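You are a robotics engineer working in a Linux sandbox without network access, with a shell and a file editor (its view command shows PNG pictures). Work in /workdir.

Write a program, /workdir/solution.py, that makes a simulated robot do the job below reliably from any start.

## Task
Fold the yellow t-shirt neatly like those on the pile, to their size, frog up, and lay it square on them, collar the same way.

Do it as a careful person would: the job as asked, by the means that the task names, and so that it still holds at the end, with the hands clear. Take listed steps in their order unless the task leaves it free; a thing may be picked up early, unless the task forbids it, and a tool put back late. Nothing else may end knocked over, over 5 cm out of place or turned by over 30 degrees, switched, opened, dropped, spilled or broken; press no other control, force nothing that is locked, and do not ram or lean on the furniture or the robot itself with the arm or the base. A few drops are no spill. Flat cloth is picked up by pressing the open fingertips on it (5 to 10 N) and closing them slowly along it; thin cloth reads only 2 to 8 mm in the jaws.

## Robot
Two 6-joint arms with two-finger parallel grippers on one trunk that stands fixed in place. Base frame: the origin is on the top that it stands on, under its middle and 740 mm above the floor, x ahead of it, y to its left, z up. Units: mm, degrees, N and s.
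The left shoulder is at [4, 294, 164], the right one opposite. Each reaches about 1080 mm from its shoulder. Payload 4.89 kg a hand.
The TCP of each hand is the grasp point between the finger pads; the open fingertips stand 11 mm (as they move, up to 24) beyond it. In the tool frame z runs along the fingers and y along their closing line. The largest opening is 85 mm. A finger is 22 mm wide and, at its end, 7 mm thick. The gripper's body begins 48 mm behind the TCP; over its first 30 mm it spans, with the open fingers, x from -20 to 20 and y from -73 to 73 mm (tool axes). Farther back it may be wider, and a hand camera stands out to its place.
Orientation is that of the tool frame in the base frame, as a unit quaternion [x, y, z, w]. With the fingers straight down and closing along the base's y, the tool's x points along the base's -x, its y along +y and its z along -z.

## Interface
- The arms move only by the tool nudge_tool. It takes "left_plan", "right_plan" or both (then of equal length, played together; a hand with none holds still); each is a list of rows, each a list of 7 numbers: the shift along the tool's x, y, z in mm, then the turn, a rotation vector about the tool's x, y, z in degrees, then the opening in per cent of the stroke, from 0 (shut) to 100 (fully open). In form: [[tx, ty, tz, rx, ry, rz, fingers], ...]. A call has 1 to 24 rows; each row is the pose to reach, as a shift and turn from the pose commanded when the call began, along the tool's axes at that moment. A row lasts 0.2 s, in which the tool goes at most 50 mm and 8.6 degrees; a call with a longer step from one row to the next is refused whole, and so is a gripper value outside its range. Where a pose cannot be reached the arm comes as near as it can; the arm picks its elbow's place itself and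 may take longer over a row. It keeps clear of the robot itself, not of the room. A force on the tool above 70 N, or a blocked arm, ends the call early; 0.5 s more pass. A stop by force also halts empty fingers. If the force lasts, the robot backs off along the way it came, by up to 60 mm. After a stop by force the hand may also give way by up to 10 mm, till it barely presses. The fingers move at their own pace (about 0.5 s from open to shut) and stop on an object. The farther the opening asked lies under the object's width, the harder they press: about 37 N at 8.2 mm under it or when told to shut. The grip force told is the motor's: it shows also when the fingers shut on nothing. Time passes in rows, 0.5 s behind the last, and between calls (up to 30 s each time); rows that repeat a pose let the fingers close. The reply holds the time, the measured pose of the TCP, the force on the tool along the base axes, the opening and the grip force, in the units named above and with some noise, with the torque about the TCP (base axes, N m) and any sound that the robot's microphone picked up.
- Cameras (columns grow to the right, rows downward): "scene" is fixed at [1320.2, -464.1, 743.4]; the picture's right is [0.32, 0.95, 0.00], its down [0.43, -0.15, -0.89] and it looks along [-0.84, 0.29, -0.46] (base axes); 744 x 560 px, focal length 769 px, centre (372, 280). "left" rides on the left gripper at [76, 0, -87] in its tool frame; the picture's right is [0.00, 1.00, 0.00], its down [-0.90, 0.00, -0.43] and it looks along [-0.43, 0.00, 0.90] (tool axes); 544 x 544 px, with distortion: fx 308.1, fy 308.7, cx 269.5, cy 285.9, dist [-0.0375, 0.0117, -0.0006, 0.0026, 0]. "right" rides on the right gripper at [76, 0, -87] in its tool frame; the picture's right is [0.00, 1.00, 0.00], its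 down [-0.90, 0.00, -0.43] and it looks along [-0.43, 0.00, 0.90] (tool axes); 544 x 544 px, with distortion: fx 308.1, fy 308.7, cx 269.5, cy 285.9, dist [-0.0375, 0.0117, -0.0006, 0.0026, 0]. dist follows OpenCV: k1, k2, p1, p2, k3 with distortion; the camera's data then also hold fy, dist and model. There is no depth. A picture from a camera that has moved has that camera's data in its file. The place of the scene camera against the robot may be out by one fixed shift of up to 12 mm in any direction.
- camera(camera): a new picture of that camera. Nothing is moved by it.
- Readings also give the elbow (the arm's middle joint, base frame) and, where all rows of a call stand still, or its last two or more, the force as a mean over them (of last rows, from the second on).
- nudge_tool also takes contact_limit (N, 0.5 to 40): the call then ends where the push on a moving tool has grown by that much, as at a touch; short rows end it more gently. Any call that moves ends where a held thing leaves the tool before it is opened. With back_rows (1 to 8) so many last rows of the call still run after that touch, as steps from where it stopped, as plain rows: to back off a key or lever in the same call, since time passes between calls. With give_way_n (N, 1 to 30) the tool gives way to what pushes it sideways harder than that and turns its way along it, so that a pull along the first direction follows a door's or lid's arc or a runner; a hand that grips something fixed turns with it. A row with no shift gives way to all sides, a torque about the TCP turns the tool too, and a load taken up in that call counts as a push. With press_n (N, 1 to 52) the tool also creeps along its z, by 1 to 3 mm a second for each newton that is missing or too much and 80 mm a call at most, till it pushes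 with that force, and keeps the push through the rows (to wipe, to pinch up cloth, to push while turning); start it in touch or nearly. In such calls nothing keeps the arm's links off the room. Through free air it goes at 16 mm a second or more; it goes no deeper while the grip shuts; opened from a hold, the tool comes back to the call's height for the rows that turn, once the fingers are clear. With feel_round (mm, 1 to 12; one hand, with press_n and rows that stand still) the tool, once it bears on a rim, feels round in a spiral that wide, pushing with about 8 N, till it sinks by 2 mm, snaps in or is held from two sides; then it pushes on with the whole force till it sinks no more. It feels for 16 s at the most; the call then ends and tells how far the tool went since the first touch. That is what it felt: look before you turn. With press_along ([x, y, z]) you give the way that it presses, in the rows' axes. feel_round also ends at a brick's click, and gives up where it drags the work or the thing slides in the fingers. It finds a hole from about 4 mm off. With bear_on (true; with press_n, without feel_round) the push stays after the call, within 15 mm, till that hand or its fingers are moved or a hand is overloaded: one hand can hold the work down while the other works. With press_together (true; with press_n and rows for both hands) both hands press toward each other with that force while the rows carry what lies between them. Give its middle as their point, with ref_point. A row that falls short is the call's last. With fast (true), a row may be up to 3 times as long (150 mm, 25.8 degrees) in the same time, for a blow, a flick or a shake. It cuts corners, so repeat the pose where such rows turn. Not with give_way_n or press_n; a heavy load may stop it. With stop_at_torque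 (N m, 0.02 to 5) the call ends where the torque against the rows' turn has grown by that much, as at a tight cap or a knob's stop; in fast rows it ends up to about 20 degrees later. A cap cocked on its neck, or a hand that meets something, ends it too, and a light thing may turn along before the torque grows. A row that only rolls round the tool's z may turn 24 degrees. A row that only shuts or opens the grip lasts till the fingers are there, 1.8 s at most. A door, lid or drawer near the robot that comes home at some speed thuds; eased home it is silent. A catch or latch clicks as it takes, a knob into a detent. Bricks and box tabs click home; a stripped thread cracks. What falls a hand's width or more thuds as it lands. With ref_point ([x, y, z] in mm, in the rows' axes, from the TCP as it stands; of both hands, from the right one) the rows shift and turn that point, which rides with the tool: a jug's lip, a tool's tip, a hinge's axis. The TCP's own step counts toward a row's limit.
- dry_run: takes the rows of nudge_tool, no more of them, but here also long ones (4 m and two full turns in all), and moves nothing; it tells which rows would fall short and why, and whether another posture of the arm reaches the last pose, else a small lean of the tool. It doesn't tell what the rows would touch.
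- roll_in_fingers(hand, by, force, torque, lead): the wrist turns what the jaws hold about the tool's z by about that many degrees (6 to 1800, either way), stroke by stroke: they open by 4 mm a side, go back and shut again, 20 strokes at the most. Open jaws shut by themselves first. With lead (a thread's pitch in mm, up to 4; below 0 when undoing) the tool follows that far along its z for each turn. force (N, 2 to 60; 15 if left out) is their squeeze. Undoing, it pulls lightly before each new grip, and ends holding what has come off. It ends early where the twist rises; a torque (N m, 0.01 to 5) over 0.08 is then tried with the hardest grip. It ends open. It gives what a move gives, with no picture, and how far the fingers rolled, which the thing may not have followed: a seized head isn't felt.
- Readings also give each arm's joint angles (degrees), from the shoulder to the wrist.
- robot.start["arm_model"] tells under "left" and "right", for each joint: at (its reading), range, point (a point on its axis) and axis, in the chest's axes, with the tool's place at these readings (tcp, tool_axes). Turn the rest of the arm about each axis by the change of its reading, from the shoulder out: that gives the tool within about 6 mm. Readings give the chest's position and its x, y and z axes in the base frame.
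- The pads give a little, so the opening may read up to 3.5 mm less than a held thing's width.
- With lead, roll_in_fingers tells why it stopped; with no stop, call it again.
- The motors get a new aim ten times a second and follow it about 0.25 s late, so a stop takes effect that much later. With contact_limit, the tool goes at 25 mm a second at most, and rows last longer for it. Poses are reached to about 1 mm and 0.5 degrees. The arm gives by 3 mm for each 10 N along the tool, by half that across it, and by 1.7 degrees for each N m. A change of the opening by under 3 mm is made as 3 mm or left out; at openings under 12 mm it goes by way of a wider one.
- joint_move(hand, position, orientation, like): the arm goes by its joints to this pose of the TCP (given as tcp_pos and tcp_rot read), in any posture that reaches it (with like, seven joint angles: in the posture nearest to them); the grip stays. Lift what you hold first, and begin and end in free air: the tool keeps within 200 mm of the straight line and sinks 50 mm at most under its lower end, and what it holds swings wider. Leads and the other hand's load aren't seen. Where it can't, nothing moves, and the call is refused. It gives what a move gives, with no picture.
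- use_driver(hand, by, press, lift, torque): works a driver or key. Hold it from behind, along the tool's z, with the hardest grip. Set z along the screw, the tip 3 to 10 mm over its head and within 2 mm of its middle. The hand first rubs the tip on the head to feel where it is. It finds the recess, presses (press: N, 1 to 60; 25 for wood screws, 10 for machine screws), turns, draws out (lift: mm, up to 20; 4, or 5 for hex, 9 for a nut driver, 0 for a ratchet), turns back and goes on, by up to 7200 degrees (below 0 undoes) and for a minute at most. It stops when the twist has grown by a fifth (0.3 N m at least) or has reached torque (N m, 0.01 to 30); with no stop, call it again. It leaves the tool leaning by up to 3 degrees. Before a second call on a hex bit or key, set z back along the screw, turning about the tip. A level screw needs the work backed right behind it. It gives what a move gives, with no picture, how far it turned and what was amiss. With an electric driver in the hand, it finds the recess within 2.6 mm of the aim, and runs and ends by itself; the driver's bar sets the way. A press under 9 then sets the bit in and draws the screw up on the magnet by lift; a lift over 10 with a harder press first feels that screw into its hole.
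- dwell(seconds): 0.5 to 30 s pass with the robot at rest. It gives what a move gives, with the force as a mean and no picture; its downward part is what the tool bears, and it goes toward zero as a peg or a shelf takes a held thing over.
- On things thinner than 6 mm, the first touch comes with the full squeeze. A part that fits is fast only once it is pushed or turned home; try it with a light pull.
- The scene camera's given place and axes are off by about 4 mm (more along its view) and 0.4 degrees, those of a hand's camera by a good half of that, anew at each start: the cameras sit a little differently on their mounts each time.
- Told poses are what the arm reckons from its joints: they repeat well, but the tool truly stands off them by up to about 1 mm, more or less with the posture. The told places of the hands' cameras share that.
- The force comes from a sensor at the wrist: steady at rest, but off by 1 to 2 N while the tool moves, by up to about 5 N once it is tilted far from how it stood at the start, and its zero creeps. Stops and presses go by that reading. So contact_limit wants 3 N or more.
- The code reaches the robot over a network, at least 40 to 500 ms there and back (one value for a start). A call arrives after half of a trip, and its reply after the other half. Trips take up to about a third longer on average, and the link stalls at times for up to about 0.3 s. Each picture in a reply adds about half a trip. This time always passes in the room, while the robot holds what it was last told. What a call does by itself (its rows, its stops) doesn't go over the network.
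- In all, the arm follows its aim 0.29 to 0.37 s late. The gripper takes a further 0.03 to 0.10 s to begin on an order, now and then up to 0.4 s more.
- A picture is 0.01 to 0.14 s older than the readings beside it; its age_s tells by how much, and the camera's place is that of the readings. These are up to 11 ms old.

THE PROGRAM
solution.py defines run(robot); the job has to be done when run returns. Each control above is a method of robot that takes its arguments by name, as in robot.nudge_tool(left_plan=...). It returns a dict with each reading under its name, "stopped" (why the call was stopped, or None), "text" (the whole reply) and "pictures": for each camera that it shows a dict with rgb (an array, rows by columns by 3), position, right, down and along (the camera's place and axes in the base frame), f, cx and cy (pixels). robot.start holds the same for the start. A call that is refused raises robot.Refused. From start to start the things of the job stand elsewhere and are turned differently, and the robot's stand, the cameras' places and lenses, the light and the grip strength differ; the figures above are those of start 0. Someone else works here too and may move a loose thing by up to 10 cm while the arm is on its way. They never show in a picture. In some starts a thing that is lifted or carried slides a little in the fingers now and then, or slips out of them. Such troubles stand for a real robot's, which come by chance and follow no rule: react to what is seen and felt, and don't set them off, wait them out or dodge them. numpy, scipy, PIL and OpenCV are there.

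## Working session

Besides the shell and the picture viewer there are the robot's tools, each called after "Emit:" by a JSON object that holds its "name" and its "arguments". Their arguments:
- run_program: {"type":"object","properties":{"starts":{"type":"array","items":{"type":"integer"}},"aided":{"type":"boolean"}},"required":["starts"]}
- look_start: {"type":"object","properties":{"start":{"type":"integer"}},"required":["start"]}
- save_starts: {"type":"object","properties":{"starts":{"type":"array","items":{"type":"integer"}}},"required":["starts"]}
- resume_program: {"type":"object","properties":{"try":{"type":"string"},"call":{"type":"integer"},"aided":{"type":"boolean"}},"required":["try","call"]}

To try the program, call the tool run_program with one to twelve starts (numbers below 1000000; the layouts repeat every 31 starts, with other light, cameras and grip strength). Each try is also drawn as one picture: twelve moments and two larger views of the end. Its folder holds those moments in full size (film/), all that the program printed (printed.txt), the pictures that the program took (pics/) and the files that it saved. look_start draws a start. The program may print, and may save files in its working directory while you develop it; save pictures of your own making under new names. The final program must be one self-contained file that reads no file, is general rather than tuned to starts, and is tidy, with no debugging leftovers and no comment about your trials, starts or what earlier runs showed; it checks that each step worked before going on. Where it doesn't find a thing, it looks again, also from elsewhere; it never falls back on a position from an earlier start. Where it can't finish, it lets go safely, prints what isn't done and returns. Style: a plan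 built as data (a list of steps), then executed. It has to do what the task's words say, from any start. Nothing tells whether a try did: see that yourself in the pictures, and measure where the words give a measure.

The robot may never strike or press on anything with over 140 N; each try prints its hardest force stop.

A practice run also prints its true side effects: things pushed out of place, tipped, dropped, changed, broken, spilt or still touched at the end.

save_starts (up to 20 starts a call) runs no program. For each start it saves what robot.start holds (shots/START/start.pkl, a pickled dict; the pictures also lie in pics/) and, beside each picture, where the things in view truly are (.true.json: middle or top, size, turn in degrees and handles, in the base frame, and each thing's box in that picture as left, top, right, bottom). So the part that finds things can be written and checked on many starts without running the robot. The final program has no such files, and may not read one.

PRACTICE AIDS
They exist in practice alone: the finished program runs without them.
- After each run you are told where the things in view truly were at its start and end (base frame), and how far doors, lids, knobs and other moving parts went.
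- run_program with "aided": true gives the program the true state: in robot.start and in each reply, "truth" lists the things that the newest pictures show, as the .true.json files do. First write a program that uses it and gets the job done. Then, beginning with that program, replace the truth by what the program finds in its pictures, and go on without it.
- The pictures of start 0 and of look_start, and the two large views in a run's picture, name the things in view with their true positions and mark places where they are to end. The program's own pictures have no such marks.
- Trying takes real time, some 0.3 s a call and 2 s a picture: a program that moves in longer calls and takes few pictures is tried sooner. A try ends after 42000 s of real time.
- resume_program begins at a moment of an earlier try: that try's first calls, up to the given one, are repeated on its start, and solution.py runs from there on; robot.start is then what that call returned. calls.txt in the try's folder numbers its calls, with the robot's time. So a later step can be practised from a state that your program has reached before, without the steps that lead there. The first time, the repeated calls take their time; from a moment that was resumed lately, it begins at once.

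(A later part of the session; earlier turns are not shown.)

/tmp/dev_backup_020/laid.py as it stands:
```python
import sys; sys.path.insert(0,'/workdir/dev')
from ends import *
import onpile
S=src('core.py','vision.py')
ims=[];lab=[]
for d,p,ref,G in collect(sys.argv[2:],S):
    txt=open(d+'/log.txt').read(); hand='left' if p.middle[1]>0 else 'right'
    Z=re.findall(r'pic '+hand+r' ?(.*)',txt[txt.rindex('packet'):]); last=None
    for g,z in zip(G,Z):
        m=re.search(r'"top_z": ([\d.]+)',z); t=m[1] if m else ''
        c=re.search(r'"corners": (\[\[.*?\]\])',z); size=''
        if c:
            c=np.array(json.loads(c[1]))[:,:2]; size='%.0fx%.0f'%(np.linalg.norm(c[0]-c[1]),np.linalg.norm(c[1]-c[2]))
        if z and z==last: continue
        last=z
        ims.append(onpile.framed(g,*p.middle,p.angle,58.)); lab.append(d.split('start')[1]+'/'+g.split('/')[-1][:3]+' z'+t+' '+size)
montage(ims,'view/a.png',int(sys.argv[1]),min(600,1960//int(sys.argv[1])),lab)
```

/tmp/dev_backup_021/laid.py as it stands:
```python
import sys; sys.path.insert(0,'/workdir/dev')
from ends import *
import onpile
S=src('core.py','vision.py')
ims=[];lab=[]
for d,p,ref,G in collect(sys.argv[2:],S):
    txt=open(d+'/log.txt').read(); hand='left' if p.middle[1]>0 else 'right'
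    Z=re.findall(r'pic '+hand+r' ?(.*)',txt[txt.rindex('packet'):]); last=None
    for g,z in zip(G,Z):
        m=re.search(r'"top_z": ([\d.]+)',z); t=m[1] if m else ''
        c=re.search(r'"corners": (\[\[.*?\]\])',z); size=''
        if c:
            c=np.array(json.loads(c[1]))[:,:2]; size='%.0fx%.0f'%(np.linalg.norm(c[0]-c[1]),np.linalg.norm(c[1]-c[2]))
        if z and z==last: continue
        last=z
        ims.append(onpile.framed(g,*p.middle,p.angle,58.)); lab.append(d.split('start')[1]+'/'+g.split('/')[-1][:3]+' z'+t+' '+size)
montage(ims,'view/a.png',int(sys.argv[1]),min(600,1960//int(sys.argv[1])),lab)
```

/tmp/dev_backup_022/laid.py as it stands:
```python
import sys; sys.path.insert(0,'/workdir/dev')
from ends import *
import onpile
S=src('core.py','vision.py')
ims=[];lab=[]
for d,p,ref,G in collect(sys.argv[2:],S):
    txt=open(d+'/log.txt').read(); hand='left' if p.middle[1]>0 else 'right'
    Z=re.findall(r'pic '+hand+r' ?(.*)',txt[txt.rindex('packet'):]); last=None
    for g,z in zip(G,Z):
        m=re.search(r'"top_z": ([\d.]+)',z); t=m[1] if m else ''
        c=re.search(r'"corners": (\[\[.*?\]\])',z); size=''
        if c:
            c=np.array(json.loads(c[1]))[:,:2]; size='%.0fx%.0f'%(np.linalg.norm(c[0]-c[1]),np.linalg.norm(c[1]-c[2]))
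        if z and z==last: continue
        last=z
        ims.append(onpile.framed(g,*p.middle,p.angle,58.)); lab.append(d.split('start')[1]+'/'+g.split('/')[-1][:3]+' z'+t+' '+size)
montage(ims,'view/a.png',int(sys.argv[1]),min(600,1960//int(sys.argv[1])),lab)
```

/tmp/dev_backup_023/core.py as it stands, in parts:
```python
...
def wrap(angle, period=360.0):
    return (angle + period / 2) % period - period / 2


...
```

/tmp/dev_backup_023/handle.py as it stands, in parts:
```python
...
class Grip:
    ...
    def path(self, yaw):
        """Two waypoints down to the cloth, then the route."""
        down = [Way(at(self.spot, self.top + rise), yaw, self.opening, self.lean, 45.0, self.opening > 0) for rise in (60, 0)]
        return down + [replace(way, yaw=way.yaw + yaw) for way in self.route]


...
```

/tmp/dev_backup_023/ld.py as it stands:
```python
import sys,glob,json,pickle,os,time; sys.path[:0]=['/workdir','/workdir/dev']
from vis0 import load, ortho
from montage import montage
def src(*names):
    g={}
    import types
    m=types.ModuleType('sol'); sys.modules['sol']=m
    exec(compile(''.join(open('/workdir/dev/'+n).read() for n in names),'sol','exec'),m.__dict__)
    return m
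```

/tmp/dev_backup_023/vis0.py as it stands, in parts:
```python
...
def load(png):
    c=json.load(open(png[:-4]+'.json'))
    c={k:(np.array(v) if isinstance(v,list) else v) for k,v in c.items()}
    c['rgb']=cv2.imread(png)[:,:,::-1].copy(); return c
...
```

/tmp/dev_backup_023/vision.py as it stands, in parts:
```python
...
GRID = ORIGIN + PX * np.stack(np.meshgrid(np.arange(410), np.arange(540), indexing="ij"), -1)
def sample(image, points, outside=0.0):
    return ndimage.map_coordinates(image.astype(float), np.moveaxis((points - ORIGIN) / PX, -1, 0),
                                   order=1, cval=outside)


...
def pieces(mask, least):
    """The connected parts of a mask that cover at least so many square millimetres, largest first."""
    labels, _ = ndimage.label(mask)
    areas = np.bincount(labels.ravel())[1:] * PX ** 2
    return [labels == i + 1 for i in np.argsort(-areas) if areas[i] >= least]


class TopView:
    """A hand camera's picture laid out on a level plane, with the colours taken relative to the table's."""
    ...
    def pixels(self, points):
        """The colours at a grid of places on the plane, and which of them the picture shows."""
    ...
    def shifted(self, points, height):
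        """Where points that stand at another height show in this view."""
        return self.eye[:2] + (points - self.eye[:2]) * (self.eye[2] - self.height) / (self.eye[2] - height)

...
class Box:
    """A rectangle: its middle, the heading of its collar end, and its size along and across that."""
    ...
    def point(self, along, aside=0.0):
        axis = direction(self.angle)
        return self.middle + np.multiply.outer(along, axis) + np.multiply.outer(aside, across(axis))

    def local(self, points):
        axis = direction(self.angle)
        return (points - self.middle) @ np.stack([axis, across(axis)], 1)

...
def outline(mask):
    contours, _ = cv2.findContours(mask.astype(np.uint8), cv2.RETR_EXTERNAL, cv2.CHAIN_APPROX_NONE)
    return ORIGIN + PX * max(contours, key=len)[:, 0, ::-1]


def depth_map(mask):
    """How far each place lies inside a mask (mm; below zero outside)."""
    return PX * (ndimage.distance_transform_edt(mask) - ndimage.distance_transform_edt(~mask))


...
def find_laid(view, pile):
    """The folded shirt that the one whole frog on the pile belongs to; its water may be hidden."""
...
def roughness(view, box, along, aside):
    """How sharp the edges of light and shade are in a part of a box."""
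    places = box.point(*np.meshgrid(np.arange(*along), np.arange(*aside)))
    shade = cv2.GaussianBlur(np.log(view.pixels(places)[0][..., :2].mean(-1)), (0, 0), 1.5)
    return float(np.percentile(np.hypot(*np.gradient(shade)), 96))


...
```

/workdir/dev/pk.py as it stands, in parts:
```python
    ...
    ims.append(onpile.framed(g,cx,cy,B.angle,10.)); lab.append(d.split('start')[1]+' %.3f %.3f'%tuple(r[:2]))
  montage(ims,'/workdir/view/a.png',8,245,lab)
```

```bash
cd /workdir; cat > /tmp/curl.py <<'E'
import sys; sys.path.insert(0,'/workdir/dev')
from ld import *
import numpy as np, cv2, pickle
S=src('core.py','vision.py')
R=[]
for d,g,(m,a),T in pickle.load(open('/tmp/laidstates.pkl','rb')):
    c=load(g); v=S.TopView(c,58.); p=S.Box(m,a,214,182); b=S.find_laid(v,p)
    if b is None: continue
    A,B=np.meshgrid(np.arange(135,-20,-1.),np.arange(115,-115,-1.),indexing='ij')
    rgb=v.pixels(b.point(A,B))[0]
    R.append(dict(n=d[5:8]+'/'+d.split('start')[1]+'/'+g.split('/')[-1][:3],rgb=rgb,z=T.get('top_z',0),r=max(S.roughness(v,b,(27,56),s) for s in((-72,0),(0,72)))))
pickle.dump(R,open('/tmp/collars.pkl','wb'))
E
python3 /tmp/curl.py; cat > /tmp/curl2.py <<'E'
import sys; sys.path.insert(0,'/workdir/dev')
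from ld import *
import numpy as np, cv2, pickle
R=pickle.load(open('/tmp/collars.pkl','rb'))
A,B=np.meshgrid(np.arange(135,-20,-1.),np.arange(115,-115,-1.),indexing='ij')
for r in R:
    s=np.log(r['rgb'][...,:2].mean(-1)); f=cv2.GaussianBlur(s,(0,0),1.3)
    valley=cv2.morphologyEx(f,cv2.MORPH_BLACKHAT,cv2.getStructuringElement(cv2.MORPH_ELLIPSE,(13,13)))
    zone=(A>27)&(A<80)&(np.abs(B)<72)
    r['k']=np.percentile(valley[zone],98)
    g=np.hypot(*np.gradient(cv2.GaussianBlur(s,(0,0),1.5))); r['g']=np.percentile(g[zone],98)
R.sort(key=lambda r:-r[sys.argv[1]])
ims=[cv2.resize(np.clip(r['rgb'],0,255).astype('uint8')[:,:,::-1],None,fx=1.05,fy=1.05) for r in R[:88]]
W=ims[0].shape[1];H=ims[0].shape[0]; M=np.zeros((H*11,W*8,3),'uint8')
for i,(im,r) in enumerate(zip(ims,R)):
    cv2.putText(im,f"{r['n']} z{r['z']:.0f}",(2,12),0,.42,(0,0,255),1); cv2.putText(im,f"k{r['k']:.2f} r{r['r']:.3f} g{r['g']:.3f}",(2,H-5),0,.45,(255,0,0),1)
    M[i//8*H:(i//8+1)*H,i%8*W:(i%8+1)*W]=im
cv2.imwrite('view/a.png',M)
E
python3 /tmp/curl2.py k
```

```text
(no output)
```

View /workdir/view/a.png

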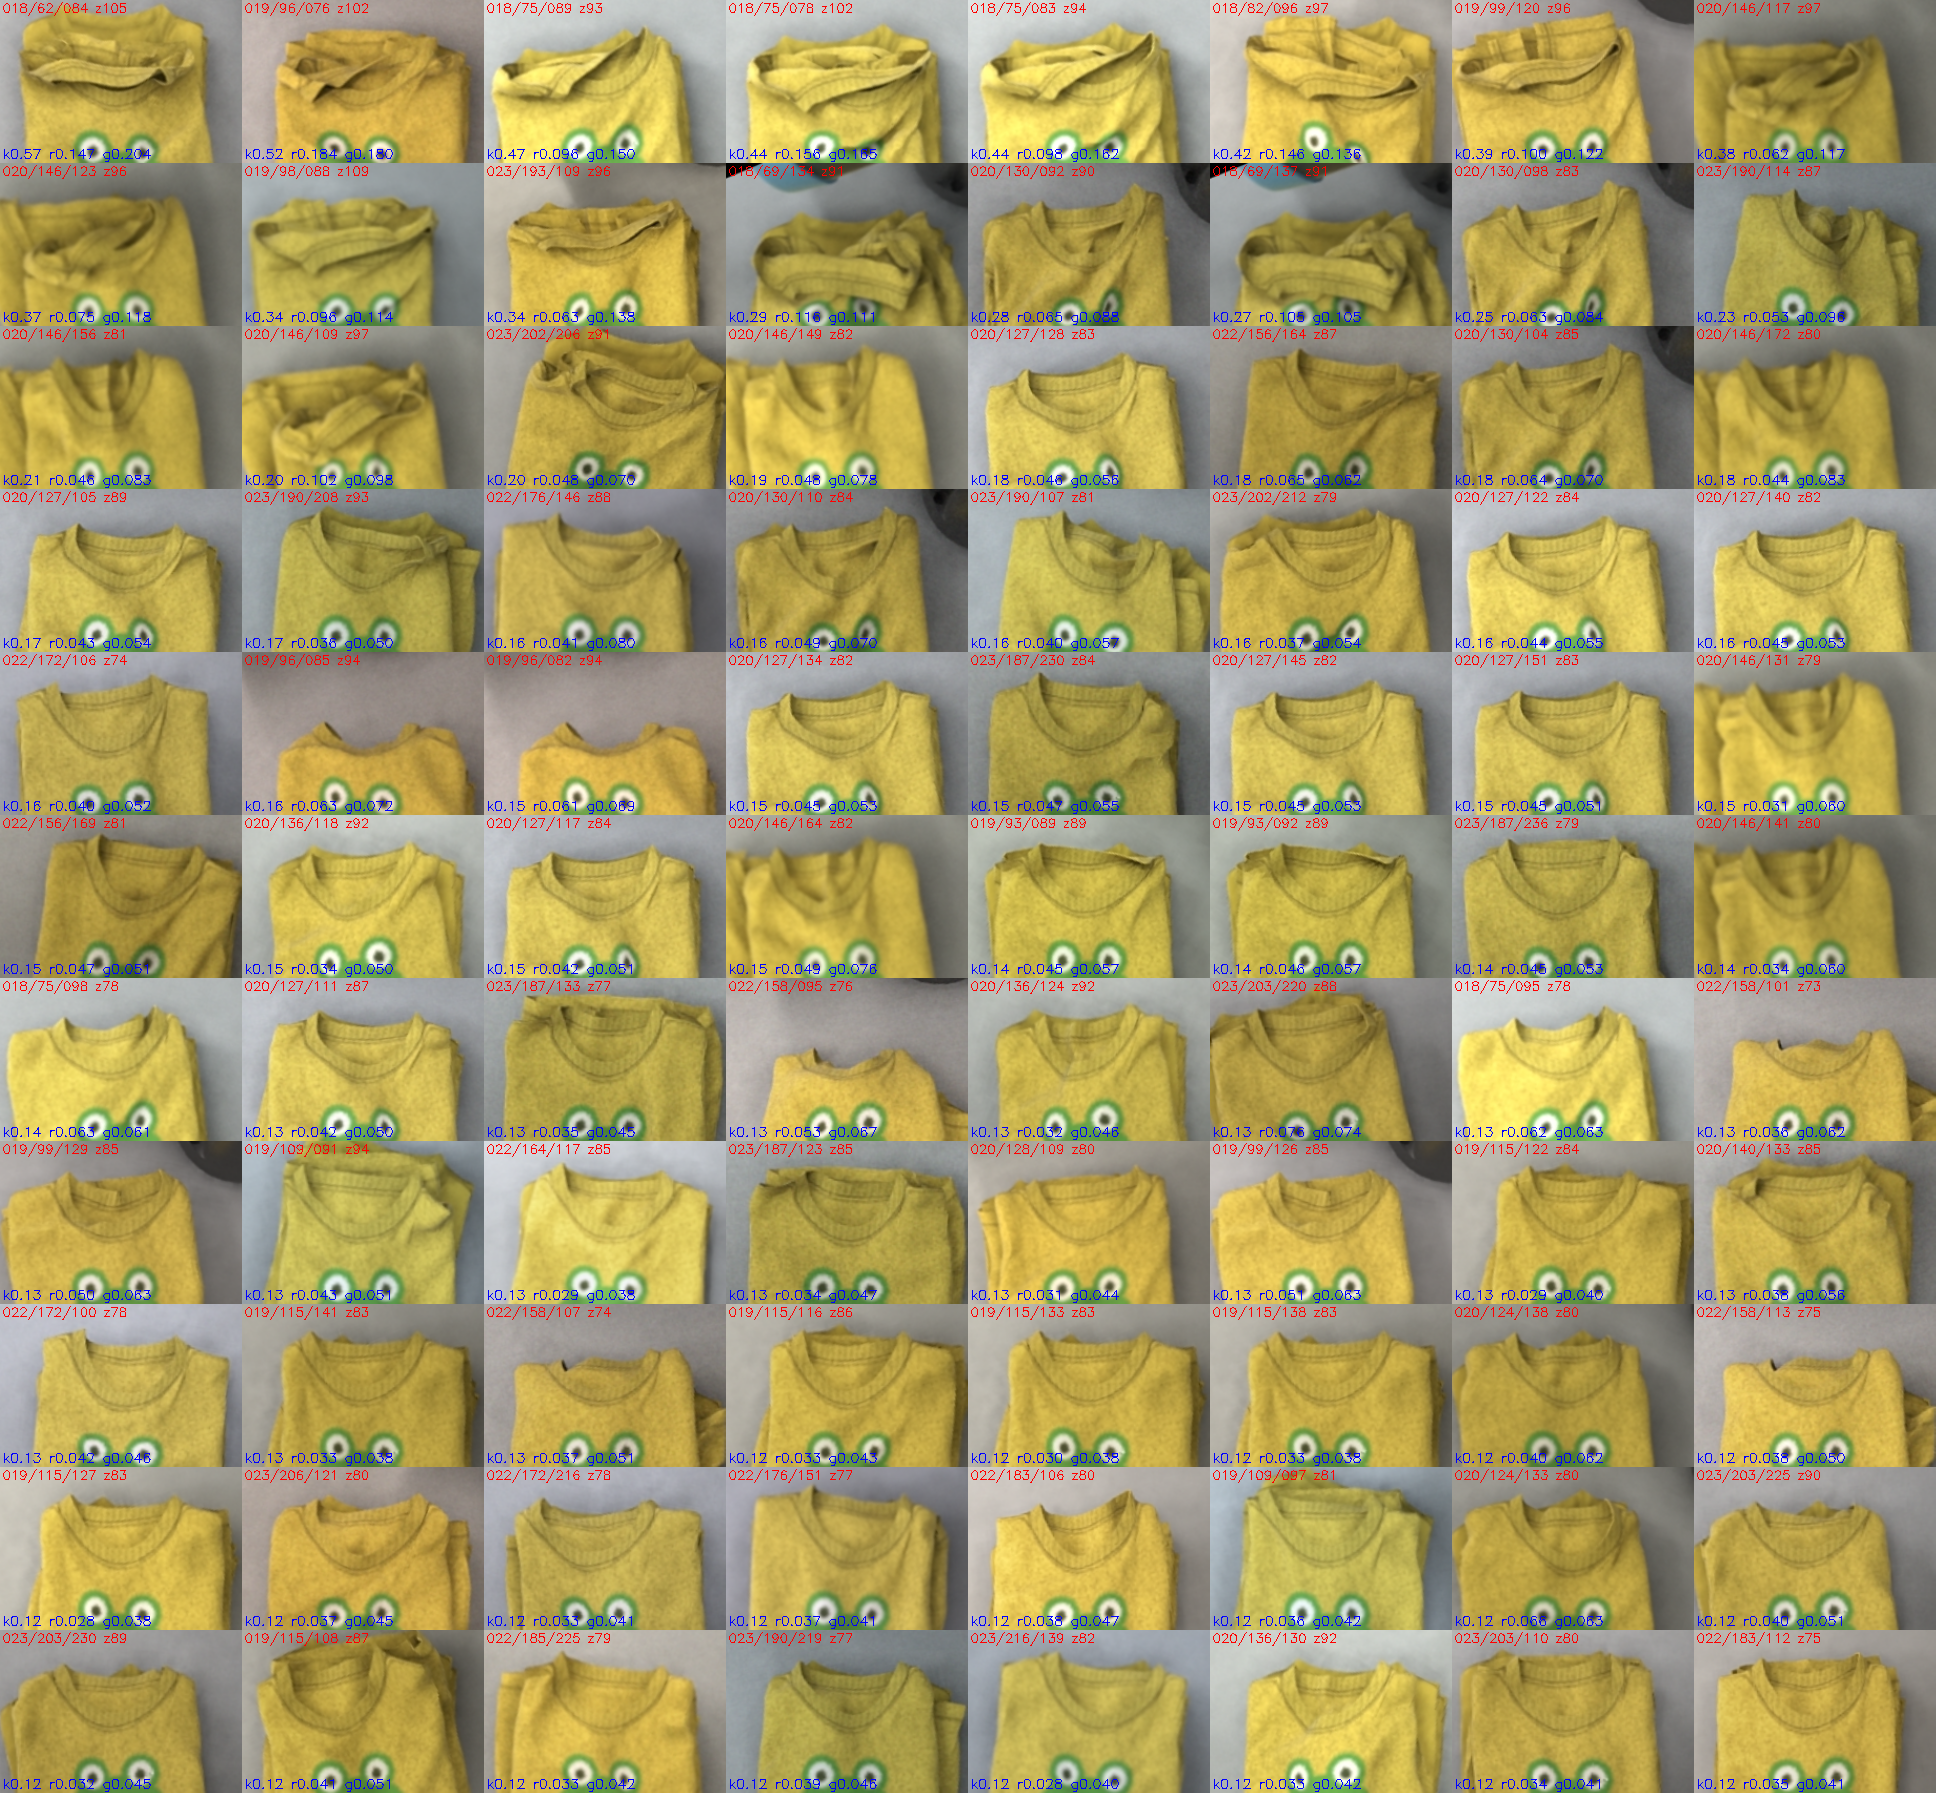

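```bash
cd /workdir; cat > /tmp/refit.py <<'E'
import sys; sys.path.insert(0,'/workdir/dev')
from ld import *
import numpy as np, cv2, pickle, re
from scipy import optimize
from dataclasses import replace
np.set_printoptions(precision=0,suppress=True,linewidth=200)
S=src('core.py','vision.py')
def under(view,pile,mask):
    inside=S.depth_map(mask)
    steps=np.linspace(-1,1,9)
    along=np.r_[steps*80,steps*80,np.full(9,-105.),[88,88,104,104]]
    aside=np.r_[np.full(9,89.),np.full(9,-89.),steps*75,[80,-80,50,-50]]
    def bare(n):
        pts=view.shifted(S.Box(pile.middle+n[:2],pile.angle+n[2]/2,0,0).point(along,aside),S.PILE_HEIGHT-8)
        return np.r_[np.minimum(S.sample(inside,pts)+TOL,0),n/8]
    n=optimize.least_squares(bare,np.zeros(3),diff_step=None).x
    return replace(pile,middle=pile.middle+n[:2],angle=pile.angle+n[2]/2),-bare(np.zeros(3)).min()
TOL=float(sys.argv[1])
ref={}
for d,g,(m,a),T in pickle.load(open('/tmp/laidstates.pkl','rb')):
    c=load(g); v=S.TopView(c,58.); p=S.Box(m,a,214,182); b=S.find_laid(v,p)
    mask=min(S.pieces(v.cloth,20000),key=lambda q:np.linalg.norm(S.GRID[q].mean(0)-m))
    q,bare=under(v,p,mask)
    tp=T.get('pile') or []
    tr=' '.join(str(np.r_[p.local(np.array(t[:2])),S.wrap(t[2]+90-a)]) for t in tp)
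    rim=S.outline(mask)
    reach=b.local(rim)[np.abs(b.local(rim)[:,1])<75][:,0].max() if b else 0
    r=[S.roughness(v,b,(27,80),s) for s in((-72,0),(0,72),(-72,72))] if b else [0]*3
    print(d[5:8]+'/'+d.split('start')[1]+'/'+g.split('/')[-1][:3],'bare %.0f'%bare,'fit',np.r_[p.local(q.middle),q.angle-a],'true',tr,'reach %.0f'%reach,'r %.3f %.3f'%(max(r[:2]),r[2]))
E
python3 /tmp/refit.py 2
```

```text
018/62/084 bare -0 fit [0. 0. 0.] true  reach 130 r 0.172 0.168
018/65/089 bare 32 fit [34.  1. -1.] true  reach 114 r 0.035 0.035
018/65/092 bare 31 fit [34.  1. -1.] true  reach 114 r 0.036 0.035
018/69/134 bare 19 fit [16.  5.  3.] true  reach 90 r 0.105 0.094
018/69/137 bare 20 fit [16.  5.  3.] true  reach 89 r 0.097 0.088
018/75/078 bare 2 fit [ 1.  1. -0.] true  reach 111 r 0.160 0.135
018/75/083 bare 2 fit [ 1.  2. -0.] true  reach 112 r 0.125 0.107
018/75/089 bare 2 fit [ 1.  1. -0.] true  reach 106 r 0.145 0.097
018/75/095 bare 2 fit [ 1.  2. -1.] true  reach 106 r 0.060 0.049
018/75/098 bare 2 fit [ 1.  2. -0.] true  reach 106 r 0.059 0.048
018/82/096 bare 3 fit [ 3.  3. -1.] true  reach 120 r 0.122 0.103
019/109/091 bare 2 fit [2. 1. 1.] true  reach 149 r 0.049 0.041
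019/109/097 bare 11 fit [10.  3.  2.] true  reach 135 r 0.040 0.035
019/109/102 bare 11 fit [13.  2.  2.] true  reach 120 r 0.035 0.033
019/109/106 bare 11 fit [11.  4. -1.] true  reach 120 r 0.034 0.032
019/115/108 bare -0 fit [0. 0. 0.] true  reach 135 r 0.041 0.039
019/115/116 bare -0 fit [0. 0. 0.] true  reach 114 r 0.037 0.036
019/115/122 bare -0 fit [0. 0. 0.] true  reach 112 r 0.036 0.034
019/115/127 bare -0 fit [0. 0. 0.] true  reach 107 r 0.034 0.033
019/115/133 bare -0 fit [0. 0. 0.] true  reach 108 r 0.034 0.033
019/115/138 bare -0 fit [0. 0. 0.] true  reach 107 r 0.034 0.034
019/115/141 bare -0 fit [0. 0. 0.] true  reach 107 r 0.035 0.034
019/93/089 bare 1 fit [ 1. -0. -0.] true  reach 107 r 0.051 0.046
019/93/092 bare 1 fit [ 1. -0. -0.] true  reach 107 r 0.051 0.047
019/96/076 bare 2 fit [ 4.  2. -1.] true  reach 107 r 0.179 0.135
019/96/082 bare 3 fit [ 3.  1. -0.] true  reach 67 r 0.067 0.056
019/96/085 bare 2 fit [ 2.  1. -0.] true  reach 67 r 0.071 0.056
019/98/088 bare 3 fit [8. 1. 2.] true  reach 102 r 0.102 0.093
019/98/094 bare 3 fit [11. -0. -0.] true  reach 80 r 0.044 0.038
019/98/097 bare 3 fit [11. -0. -0.] true  reach 81 r 0.045 0.039
019/99/120 bare 2 fit [ 1. -1. -0.] true  reach 123 r 0.109 0.100
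019/99/126 bare 2 fit [ 1. -1. -0.] true  reach 107 r 0.055 0.050
019/99/129 bare 2 fit [ 1. -1. -0.] true  reach 107 r 0.054 0.050
020/124/133 bare 1 fit [ 1. -1. -0.] true [ 4. -2.  1.] [ -0. -12.  -2.] reach 113 r 0.060 0.049
020/124/138 bare 1 fit [ 1. -1. -0.] true [ 4. -2.  1.] [ -0. -12.  -2.] reach 109 r 0.052 0.042
020/127/105 bare 3 fit [-0.  2. -1.] true [ 3.  1. -1.] [ 0. -5. -3.] reach 100 r 0.048 0.047
020/127/111 bare 1 fit [-0. -0.  0.] true [ 2. -5.  6.] [  2. -16.   4.] reach 103 r 0.047 0.042
020/127/117 bare 1 fit [-0. -0.  0.] true [ 2. -5.  6.] [  2. -16.   4.] reach 105 r 0.048 0.044
020/127/122 bare 1 fit [-0. -0.  0.] true [ 2. -5.  6.] [  2. -16.   4.] reach 109 r 0.051 0.045
020/127/128 bare -0 fit [0. 0. 0.] true [ 2. -5.  4.] [  1. -13.   1.] reach 109 r 0.052 0.047
020/127/134 bare -0 fit [0. 0. 0.] true [ 2. -5.  4.] [  1. -13.   1.] reach 107 r 0.051 0.045
020/127/140 bare -0 fit [0. 0. 0.] true [ 2. -5.  4.] [  1. -13.   1.] reach 107 r 0.052 0.045
020/127/145 bare -0 fit [0. 0. 0.] true [ 2. -5.  4.] [  1. -13.   1.] reach 107 r 0.051 0.044
020/127/151 bare -0 fit [0. 0. 0.] true [ 2. -5.  4.] [  1. -13.   1.] reach 106 r 0.049 0.044
020/128/103 bare 2 fit [-0. -1.  0.] true [2. 2. 1.] [-1. -6. -2.] reach 109 r 0.034 0.033
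020/128/109 bare 2 fit [-0. -1.  0.] true [2. 2. 1.] [-1. -6. -2.] reach 110 r 0.035 0.033
020/128/115 bare 1 fit [-0. -1.  0.] true [2. 2. 1.] [-1. -6. -2.] reach 105 r 0.035 0.033
020/130/092 bare 2 fit [-1. -1.  1.] true [3. 4. 0.] [ 3. -5. -2.] reach 114 r 0.078 0.066
020/130/098 bare 2 fit [ 1. -1.  1.] true [3. 4. 0.] [ 3. -5. -2.] reach 117 r 0.069 0.068
020/130/104 bare 12 fit [ 2. -9.  2.] true [ 3. -4.  2.] [  2. -13.   0.] reach 116 r 0.065 0.056
020/130/110 bare 12 fit [ 1. -9.  3.] true [ 3. -4.  2.] [  2. -13.   0.] reach 115 r 0.062 0.054
020/136/118 bare -0 fit [0. 0. 0.] true [4. 2. 1.] [ 2. -8. -2.] reach 107 r 0.044 0.043
020/136/124 bare -0 fit [0. 0. 0.] true [4. 2. 1.] [ 2. -8. -2.] reach 109 r 0.040 0.040
020/136/130 bare 0 fit [-0.  0. -0.] true [4. 2. 1.] [ 2. -8. -2.] reach 106 r 0.037 0.035
020/140/133 bare 1 fit [-0.  1. -0.] true [ 4. -0. -1.] [-1. -5. -3.] reach 121 r 0.047 0.043
020/140/139 bare -0 fit [0. 0. 0.] true [13. -6. -4.] [  9. -10.  -7.] reach 117 r 0.037 0.035
020/140/144 bare -0 fit [0. 0. 0.] true [15. -4. -3.] [ 9. -9. -5.] reach 115 r 0.037 0.036
020/146/109 bare 1 fit [ 1. -0.  0.] true [ 4.  0. -1.] [-2. -5. -4.] reach 100 r 0.082 0.079
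020/146/117 bare 2 fit [ 0.  0. -1.] true [ 4.  0. -1.] [-2. -5. -4.] reach 100 r 0.109 0.097
020/146/123 bare 3 fit [ 3.  1. -0.] true [ 4.  0. -1.] [-2. -5. -4.] reach 105 r 0.112 0.099
020/146/131 bare 3 fit [2. 1. 0.] true [ 4.  0. -1.] [-2. -5. -4.] reach 112 r 0.053 0.047
020/146/141 bare 2 fit [-0. -1. -1.] true [ 4.  0. -1.] [-2. -5. -4.] reach 114 r 0.049 0.048
020/146/149 bare 0 fit [ 1. -0. -0.] true [2. 4. 3.] [-3. -1.  0.] reach 114 r 0.063 0.061
020/146/156 bare 3 fit [ 2. -2. -0.] true [-1. -3. -3.] [-7. -9. -6.] reach 112 r 0.075 0.063
020/146/164 bare -0 fit [0. 0. 0.] true [0. 5. 4.] [-5. -0.  1.] reach 113 r 0.064 0.052
020/146/172 bare 2 fit [-1. -2. -0.] true [-3. -3. -3.] [-9. -9. -6.] reach 110 r 0.065 0.059
022/156/164 bare 1 fit [ 1. -0.  0.] true [0. 6. 2.] reach 111 r 0.062 0.053
022/156/169 bare 2 fit [2. 1. 0.] true [0. 6. 2.] reach 116 r 0.048 0.043
022/158/095 bare 3 fit [ 2.  2. -0.] true [ 4.  1. -1.] [ 1. -6. -3.] reach 67 r 0.063 0.052
022/158/101 bare 14 fit [-14.   8.   0.] true [-25. -12.  -2.] [-29. -17.  -5.] reach 85 r 0.054 0.044
022/158/107 bare 13 fit [-12.   7.  -0.] true [-25. -12.  -2.] [-29. -17.  -5.] reach 92 r 0.046 0.042
022/158/113 bare 13 fit [-8.  9.  3.] true [-25. -12.  -2.] [-29. -17.  -5.] reach 92 r 0.045 0.042
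022/160/155 bare 2 fit [ 2.  2. -0.] true [ 7. -4.  1.] [  6. -17.  -2.] reach 107 r 0.034 0.034
022/160/161 bare 1 fit [ 1.  0. -0.] true [ 7. -4.  1.] [  6. -17.  -2.] reach 114 r 0.037 0.035
022/164/117 bare 1 fit [1. 0. 0.] true [0. 2. 2.] [-1. -7. -1.] reach 112 r 0.037 0.033
022/170/118 bare 1 fit [1. 1. 0.] true [4. 5. 2.] [ 1. -7. -0.] reach 110 r 0.040 0.037
022/172/100 bare 3 fit [ 1.  2. -0.] true [0. 7. 2.] [2. 5. 0.] reach 109 r 0.040 0.038
022/172/106 bare 1 fit [ 0.  1. -0.] true [0. 7. 2.] [2. 5. 0.] reach 113 r 0.049 0.043
022/172/211 bare 1 fit [ 1.  1. -0.] true [1. 5. 0.] [ 2.  3. -2.] reach 103 r 0.036 0.034
022/172/216 bare -0 fit [0. 0. 0.] true [1. 5. 0.] [ 2.  3. -2.] reach 104 r 0.037 0.035
022/176/146 bare 1 fit [ 1. -1.  0.] true [4. 2. 0.] [-1. -4. -3.] reach 109 r 0.071 0.050
022/176/151 bare 1 fit [ 1. -0. -0.] true [4. 2. 0.] [-1. -4. -3.] reach 116 r 0.038 0.036
022/183/106 bare 1 fit [ 2.  1. -1.] true [4. 3. 1.] [  3. -10.  -3.] reach 112 r 0.041 0.038
022/183/112 bare 1 fit [ 2.  1. -1.] true [4. 3. 1.] [  3. -10.  -3.] reach 113 r 0.036 0.034
022/183/229 bare 3 fit [ 4.  3. -0.] true [3. 3. 0.] [ 2. -7. -4.] reach 0 r 0.000 0.000
022/185/118 bare 3 fit [ 1. -1.  1.] true [-0.  5.  1.] [ 0. -3. -2.] reach 103 r 0.037 0.033
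022/185/127 bare 0 fit [ 1. -0.  0.] true [-0.  5.  1.] [ 0. -3. -2.] reach 108 r 0.035 0.033
022/185/225 bare 0 fit [ 0. -0. -0.] true [-1.  5.  1.] [-0. -3. -2.] reach 111 r 0.036 0.036
022/185/233 bare 2 fit [ 2. -1. -0.] true [-1.  5.  1.] [-0. -3. -2.] reach 112 r 0.036 0.035
023/187/123 bare 2 fit [1. 0. 0.] true [-1.  4.  1.] reach 111 r 0.041 0.039
023/187/133 bare 2 fit [1. 0. 0.] true [-1.  4.  1.] reach 119 r 0.040 0.039
023/187/230 bare 2 fit [ 2. -0.  1.] true [-1.  4.  1.] reach 113 r 0.047 0.046
023/187/236 bare 2 fit [2. 0. 1.] true [-1.  4.  1.] reach 112 r 0.045 0.043
023/188/119 bare -0 fit [0. 0. 0.] true [ 4.  4. -1.] [ 0. -3. -3.] reach 127 r 0.036 0.035
023/188/127 bare -0 fit [0. 0. 0.] true [ 4.  4. -1.] [ 0. -3. -3.] reach 118 r 0.027 0.026
023/188/135 bare -0 fit [0. 0. 0.] true [ 4.  4. -1.] [ 0. -3. -3.] reach 111 r 0.028 0.027
023/188/144 bare -0 fit [0. 0. 0.] true [ 4.  4. -1.] [ 0. -3. -3.] reach 109 r 0.029 0.028
023/188/152 bare -0 fit [0. 0. 0.] true [ 4.  4. -1.] [ 0. -3. -3.] reach 107 r 0.030 0.029
023/188/160 bare -0 fit [0. 0. 0.] true [ 4.  4. -1.] [ 0. -3. -3.] reach 107 r 0.029 0.029
023/189/103 bare 2 fit [ 2.  1. -1.] true [5. 4. 1.] [ 1. -3. -1.] reach 112 r 0.037 0.035
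023/189/109 bare 2 fit [ 1.  1. -1.] true [5. 4. 1.] [ 1. -3. -1.] reach 109 r 0.035 0.034
023/189/115 bare 4 fit [ 4. -0. -1.] true [6. 2. 2.] [ 4. -5.  0.] reach 103 r 0.037 0.035
023/189/243 bare -0 fit [0. 0. 0.] true [4. 3. 0.] [ 2. -4. -2.] reach 104 r 0.032 0.032
023/190/107 bare -0 fit [0. 0. 0.] true [5. 3. 1.] [ 4. -4. -2.] reach 112 r 0.057 0.047
023/190/114 bare 0 fit [ 0.  0. -0.] true [5. 3. 1.] [ 4. -4. -2.] reach 109 r 0.093 0.076
023/190/208 bare -0 fit [0. 0. 0.] true [6. 3. 0.] [ 3. -4. -3.] reach 117 r 0.046 0.044
023/190/214 bare -0 fit [0. 0. 0.] true [6. 3. 0.] [ 3. -4. -3.] reach 113 r 0.040 0.037
023/190/219 bare -0 fit [0. 0. 0.] true [6. 3. 0.] [ 3. -4. -3.] reach 104 r 0.043 0.040
023/191/113 bare 4 fit [ 3. -3. -0.] true [ 3.  4. -1.] [ 5. -5. -4.] reach 112 r 0.031 0.030
023/191/119 bare 4 fit [ 3. -3. -0.] true [ 3.  4. -1.] [ 5. -5. -4.] reach 110 r 0.032 0.030
023/191/124 bare 4 fit [ 4. -2. -0.] true [ 4.  6. -3.] [ 6. -6. -6.] reach 106 r 0.031 0.029
023/193/109 bare 1 fit [ 1. -0. -0.] true [3. 5. 1.] [-2.  1. -1.] reach 101 r 0.135 0.086
023/202/206 bare -0 fit [0. 0. 0.] true [ 6.  1. -0.] [ 1. -3. -2.] reach 136 r 0.058 0.052
023/202/212 bare -0 fit [0. 0. 0.] true [ 6.  1. -0.] [ 1. -3. -2.] reach 115 r 0.051 0.045
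023/203/104 bare 25 fit [21.  0. -7.] true [22. 17. -8.] [ 22.  11. -10.] reach 113 r 0.034 0.033
023/203/110 bare 17 fit [17. -3. -1.] true [22. 17. -8.] [ 22.  11. -10.] reach 116 r 0.036 0.035
023/203/116 bare 14 fit [14. -1. -1.] true [22. 17. -8.] [ 22.  11. -10.] reach 120 r 0.037 0.035
023/203/122 bare 12 fit [13.  5. -0.] true [19. 22. -4.] [20. 19. -6.] reach 120 r 0.037 0.035
023/203/220 bare 1 fit [ 1. -1.  0.] true [-0.  7.  1.] [ 1.  4. -1.] reach 126 r 0.072 0.056
023/203/225 bare 1 fit [ 1. -0. -0.] true [-0.  7.  1.] [ 1.  4. -1.] reach 101 r 0.045 0.041
023/203/230 bare 7 fit [2. 5. 3.] true [-3. 20.  9.] [-1. 16.  7.] reach 101 r 0.037 0.036
023/206/121 bare -0 fit [0. 0. 0.] true [ 2. -1. -0.] [ 3. -4. -2.] reach 108 r 0.042 0.039
023/216/133 bare 2 fit [ 2. -1. -0.] true [ 7. -1. -0.] [ 7. -8. -3.] reach 126 r 0.030 0.029
023/216/139 bare 4 fit [ 3. -1. -1.] true [ 8. -1. -1.] [ 9. -8. -3.] reach 113 r 0.033 0.032
```

```bash
cd /workdir; cat > /tmp/strokes.py <<'E'
import sys,glob,re,json
import numpy as np
np.set_printoptions(precision=0,suppress=True,linewidth=200)
for d in sorted(g for p in sys.argv[1:] for g in glob.glob(p)):
    T=None; pend=None; ang=None
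    for l in open(d+'/log.txt'):
        m=re.match(r'pile Box.*angle=(?:np.float64\()?(-?[\d.]+)',l)
        if m: ang=np.radians(float(m[1])); Rm=np.array([[np.cos(ang),np.sin(ang)],[-np.sin(ang),np.cos(ang)]])
        if l.startswith('stroke'):
            m=re.match(r'stroke (\[.*\]) ([\d.]+)',l)
            if m: pend=(np.array(json.loads(m[1])),float(m[2]),T)
        m=re.match(r'#(\d+) pic \w+ (\{.*)',l)
        if m:
            t=json.loads(m[2])
            if not t.get('pile'): continue
            T=t
            if pend:
                L,h,T0=pend; pend=None
                dp=np.array(t['pile'][0])-T0['pile'][0]
                print(d[5:8],d.split('start')[1],'h',h,'at',L[:,0].mean(0),'cmd',(L[:,1]-L[:,0]).mean(0),'shirt',Rm@(np.array(t['centre'][:2])-T0['centre'][:2]),'pile',np.r_[Rm@dp[:2],dp[2]],'z',T0['top_z'],t['top_z'])
E
python3 /tmp/strokes.py 'runs/02*'; grep -E "^(rough|on pile|offsets|stroke|packet|halved|SUCCESS|FAILED)" runs/022_start158/log.txt | cut -c1-150; python3 dev/laid.py 5 'runs/022_start158' 'runs/019_start96' 'runs/019_start98'
```

```text
020 124 h 11.0 at [47.  0.] cmd [11.  0.] shirt [1. 0.] pile [0. 0. 0.] z 80.0 80.0
020 127 h 14.0 at [-60.  23.] cmd [ -6. -28.] shirt [ -6. -14.] pile [-1. -7.  7.] z 89.0 87.0
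020 127 h 12.5 at [-63. -13.] cmd [-3. 18.] shirt [-1.  4.] pile [0. 0. 0.] z 87.0 84.0
020 127 h 11.0 at [-64.  -6.] cmd [-0. 11.] shirt [-1.  2.] pile [0. 0. 0.] z 84.0 84.0
020 127 h 10.0 at [-65.  -8.] cmd [ 0. 13.] shirt [1. 3.] pile [-0.  1. -2.] z 84.0 83.0
020 127 h 10.0 at [-65.   3.] cmd [ 0. -3.] shirt [0. 0.] pile [0. 0. 0.] z 83.0 82.0
020 127 h 10.0 at [-65.   3.] cmd [ 0. -3.] shirt [0. 0.] pile [0. 0. 0.] z 82.0 82.0
020 127 h 10.0 at [-64.   4.] cmd [-0. -4.] shirt [0. 0.] pile [0. 0. 0.] z 82.0 82.0
020 127 h 10.0 at [-65.   3.] cmd [ 0. -3.] shirt [0. 0.] pile [0. 0. 0.] z 82.0 83.0
020 128 h 11.0 at [45.  0.] cmd [  0. -30.] shirt [ 1. -3.] pile [0. 0. 0.] z 86.0 80.0
020 128 h 16.0 at [0. 0.] cmd [ 0. 28.] shirt [0. 3.] pile [0. 0. 0.] z 80.0 79.0
020 130 h 14.0 at [-60.   0.] cmd [ 0. 30.] shirt [-1.  2.] pile [0. 0. 0.] z 90.0 83.0
020 130 h 12.0 at [-60.   0.] cmd [  0. -30.] shirt [ -1. -13.] pile [ 0. -8.  2.] z 83.0 85.0
020 130 h 14.0 at [-65.   0.] cmd [0. 0.] shirt [0. 0.] pile [0. 0. 0.] z 85.0 84.0
020 136 h 11.0 at [45.  0.] cmd [  0. -30.] shirt [ 1. -1.] pile [0. 0. 0.] z 92.0 92.0
020 136 h 16.0 at [0. 0.] cmd [ 0. 28.] shirt [-1.  6.] pile [0. 0. 0.] z 92.0 92.0
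020 140 h 11.0 at [42. 12.] cmd [ 18. -16.] shirt [12. -6.] pile [10. -6. -3.] z 85.0 79.0
020 140 h 9.5 at [ 56. -12.] cmd [-0. 17.] shirt [2. 3.] pile [2. 2. 1.] z 79.0 79.0
020 146 h 12.0 at [62.  8.] cmd [67.  0.] shirt [8. 2.] pile [0. 0. 0.] z 97.0 97.0
020 146 h 12.5 at [-52.   1.] cmd [-19.  -2.] shirt [-5. -2.] pile [0. 0. 0.] z 97.0 96.0
020 146 h 9.0 at [ 58. -11.] cmd [67.  0.] shirt [3. 1.] pile [0. 0. 0.] z 96.0 79.0
020 146 h 10.0 at [-59.   4.] cmd [-9. -5.] shirt [-2. -0.] pile [0. 0. 0.] z 79.0 80.0
020 146 h 7.0 at [ 58. -12.] cmd [-4. 17.] shirt [-1.  5.] pile [-2.  3.  4.] z 80.0 82.0
020 146 h 7.0 at [59. 20.] cmd [ -5. -26.] shirt [ -5. -10.] pile [-3. -6. -6.] z 82.0 81.0
020 146 h 7.0 at [ 54. -25.] cmd [ 1. 30.] shirt [ 3. 12.] pile [1. 8. 7.] z 81.0 82.0
020 146 h 7.0 at [60. 21.] cmd [ -6. -26.] shirt [ -4. -11.] pile [-3. -8. -7.] z 82.0 80.0
022 156 h 14.0 at [-49. -14.] cmd [-20.  18.] shirt [-7.  4.] pile [0. 0. 0.] z 87.0 81.0
022 158 h 14.0 at [-2. 24.] cmd [-68. -26.] shirt [-41. -19.] pile [-30. -12.  -1.] z 76.0 73.0
022 158 h 12.5 at [-50.   0.] cmd [-20.   0.] shirt [-5. -1.] pile [0. 0. 0.] z 73.0 74.0
022 158 h 11.0 at [-58.  -1.] cmd [-10.   2.] shirt [0. 0.] pile [0. 0. 0.] z 74.0 75.0
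022 160 h 14.0 at [-37.  15.] cmd [-33. -18.] shirt [-16.  -5.] pile [0. 0. 0.] z 78.0 74.0
022 172 h 14.0 at [-58.  13.] cmd [-10. -18.] shirt [-3. -4.] pile [0. 0. 0.] z 78.0 74.0
022 172 h 14.0 at [-52.   9.] cmd [-17. -12.] shirt [-6. -4.] pile [0. 0. 0.] z 86.0 78.0
022 176 h 14.0 at [-51. -14.] cmd [-18.  18.] shirt [-4.  3.] pile [0. 0. 0.] z 88.0 77.0
022 183 h 14.0 at [-44.   4.] cmd [-28.  -5.] shirt [-11.  -3.] pile [0. 0. 0.] z 80.0 75.0
022 185 h 14.0 at [-47. -19.] cmd [-22.  24.] shirt [-8.  5.] pile [0. 0. 0.] z 89.0 88.0
022 185 h 14.0 at [-52. -13.] cmd [-16.  18.] shirt [-4.  3.] pile [0. 0. 0.] z 79.0 76.0
023 187 h 14.0 at [-55.   0.] cmd [-16.   0.] shirt [-5.  0.] pile [0. 0. 0.] z 85.0 77.0
023 187 h 14.0 at [-50. -10.] cmd [-20.  14.] shirt [-5.  1.] pile [0. 0. 0.] z 84.0 79.0
023 188 h 11.0 at [34.  3.] cmd [27. -4.] shirt [ 3. -0.] pile [0. 0. 0.] z 78.0 77.0
023 188 h 9.5 at [41.  0.] cmd [20.  0.] shirt [ 1. -1.] pile [0. 0. 0.] z 77.0 77.0
023 188 h 8.0 at [46. -1.] cmd [12.  1.] shirt [1. 0.] pile [0. 0. 0.] z 77.0 77.0
023 188 h 8.0 at [48. -1.] cmd [10.  1.] shirt [0. 0.] pile [0. 0. 0.] z 77.0 77.0
023 188 h 8.0 at [49. -2.] cmd [9. 2.] shirt [0. 0.] pile [0. 0. 0.] z 77.0 77.0
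023 189 h 11.0 at [47.  4.] cmd [11. -5.] shirt [ 3. -1.] pile [0. 0. 0.] z 87.0 85.0
023 189 h 9.5 at [50.  3.] cmd [ 8. -4.] shirt [ 4. -3.] pile [ 2. -2.  1.] z 85.0 85.0
023 190 h 11.0 at [53. 38.] cmd [  2. -44.] shirt [ 4. -9.] pile [0. 0. 0.] z 81.0 87.0
023 190 h 11.0 at [39.  1.] cmd [22. -1.] shirt [1. 0.] pile [0. 0. 0.] z 93.0 77.0
023 190 h 9.5 at [42.  1.] cmd [18. -1.] shirt [4. 0.] pile [0. 0. 0.] z 77.0 77.0
023 191 h 11.0 at [48.  0.] cmd [10.  0.] shirt [0. 0.] pile [0. 0. 0.] z 83.0 83.0
023 191 h 12.5 at [-70. -13.] cmd [ 8. 18.] shirt [2. 4.] pile [ 1.  2. -2.] z 83.0 80.0
023 202 h 11.0 at [29. 21.] cmd [ 30. -24.] shirt [ 9. -4.] pile [0. 0. 0.] z 91.0 79.0
023 203 h 14.0 at [-42.  26.] cmd [-26. -30.] shirt [-10.  -6.] pile [0. 0. 0.] z 86.0 80.0
023 203 h 12.5 at [-61.   5.] cmd [-5. -9.] shirt [-2. -1.] pile [0. 0. 0.] z 80.0 78.0
023 203 h 8.0 at [56. -9.] cmd [-2. 14.] shirt [-2.  5.] pile [-3.  5.  4.] z 78.0 78.0
023 203 h 12.0 at [ 31. -26.] cmd [67.  0.] shirt [10. -1.] pile [0. 0. 0.] z 88.0 90.0
023 203 h 9.5 at [ 58. -22.] cmd [-4. 28.] shirt [-1. 11.] pile [-1. 13.  8.] z 90.0 89.0
023 216 h 11.0 at [38. 15.] cmd [ 22. -19.] shirt [ 7. -3.] pile [ 1. -0. -1.] z 84.0 82.0
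halved -31.395010034319657 204.58663256131774 [ 1.  1.  2.  2.  2.  4.  5.  5.  7.  3.  7. 12. 12.  6.  4.  2.  1.  1. -1. -3.]
packet -31.395010034319657 204.58663256131774 0.6215127736693447 154.8799834871478 58.80221214465274
on pile [64.3 39.6] 9.064016706260077 31.059252663012188 5976.0
on pile [64.3 39.6] 9.064016706260077 31.059252663012188 5976.0
offsets [62. 38. 24.]
rough 0.049 0.053
stroke [[[-9.0, 79.0], [-71.0, 53.0]], [[4.0, -31.0], [-71.0, -57.0]]] 14.0
on pile [16.5 15.8] 7.169269352011639 25.257863129851927 6032.0
on pile [16.5 15.8] 7.169269352011639 25.257863129851927 6032.0
rough 0.034 0.036
offsets [14. 10. -0.]
offsets [14. 10. -0.]
rough 0.034 0.036
stroke [[[-55.0, 55.0], [-71.0, 55.0]], [[-46.0, -55.0], [-71.0, -55.0]]] 12.5
on pile [ 9.1 10.6] 2.777447918392511 25.682588276284804 5948.0
on pile [ 9.1 10.6] 2.777447918392511 25.682588276284804 5948.0
rough 0.034 0.037
offsets [ 7.  4. -1.]
offsets [ 7.  4. -1.]
rough 0.034 0.037
stroke [[[-60.0, 54.0], [-65.0, 55.0]], [[-56.0, -56.0], [-71.0, -54.0]]] 11.0
on pile [8.  9.8] 2.160565962776502 25.75950813129745 5876.0
on pile [8.  9.8] 2.160565962776502 25.75950813129745 5876.0
rough 0.032 0.038
offsets [ 6.  3. -1.]
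FAILED smooth and square it on the pile 224.3
```

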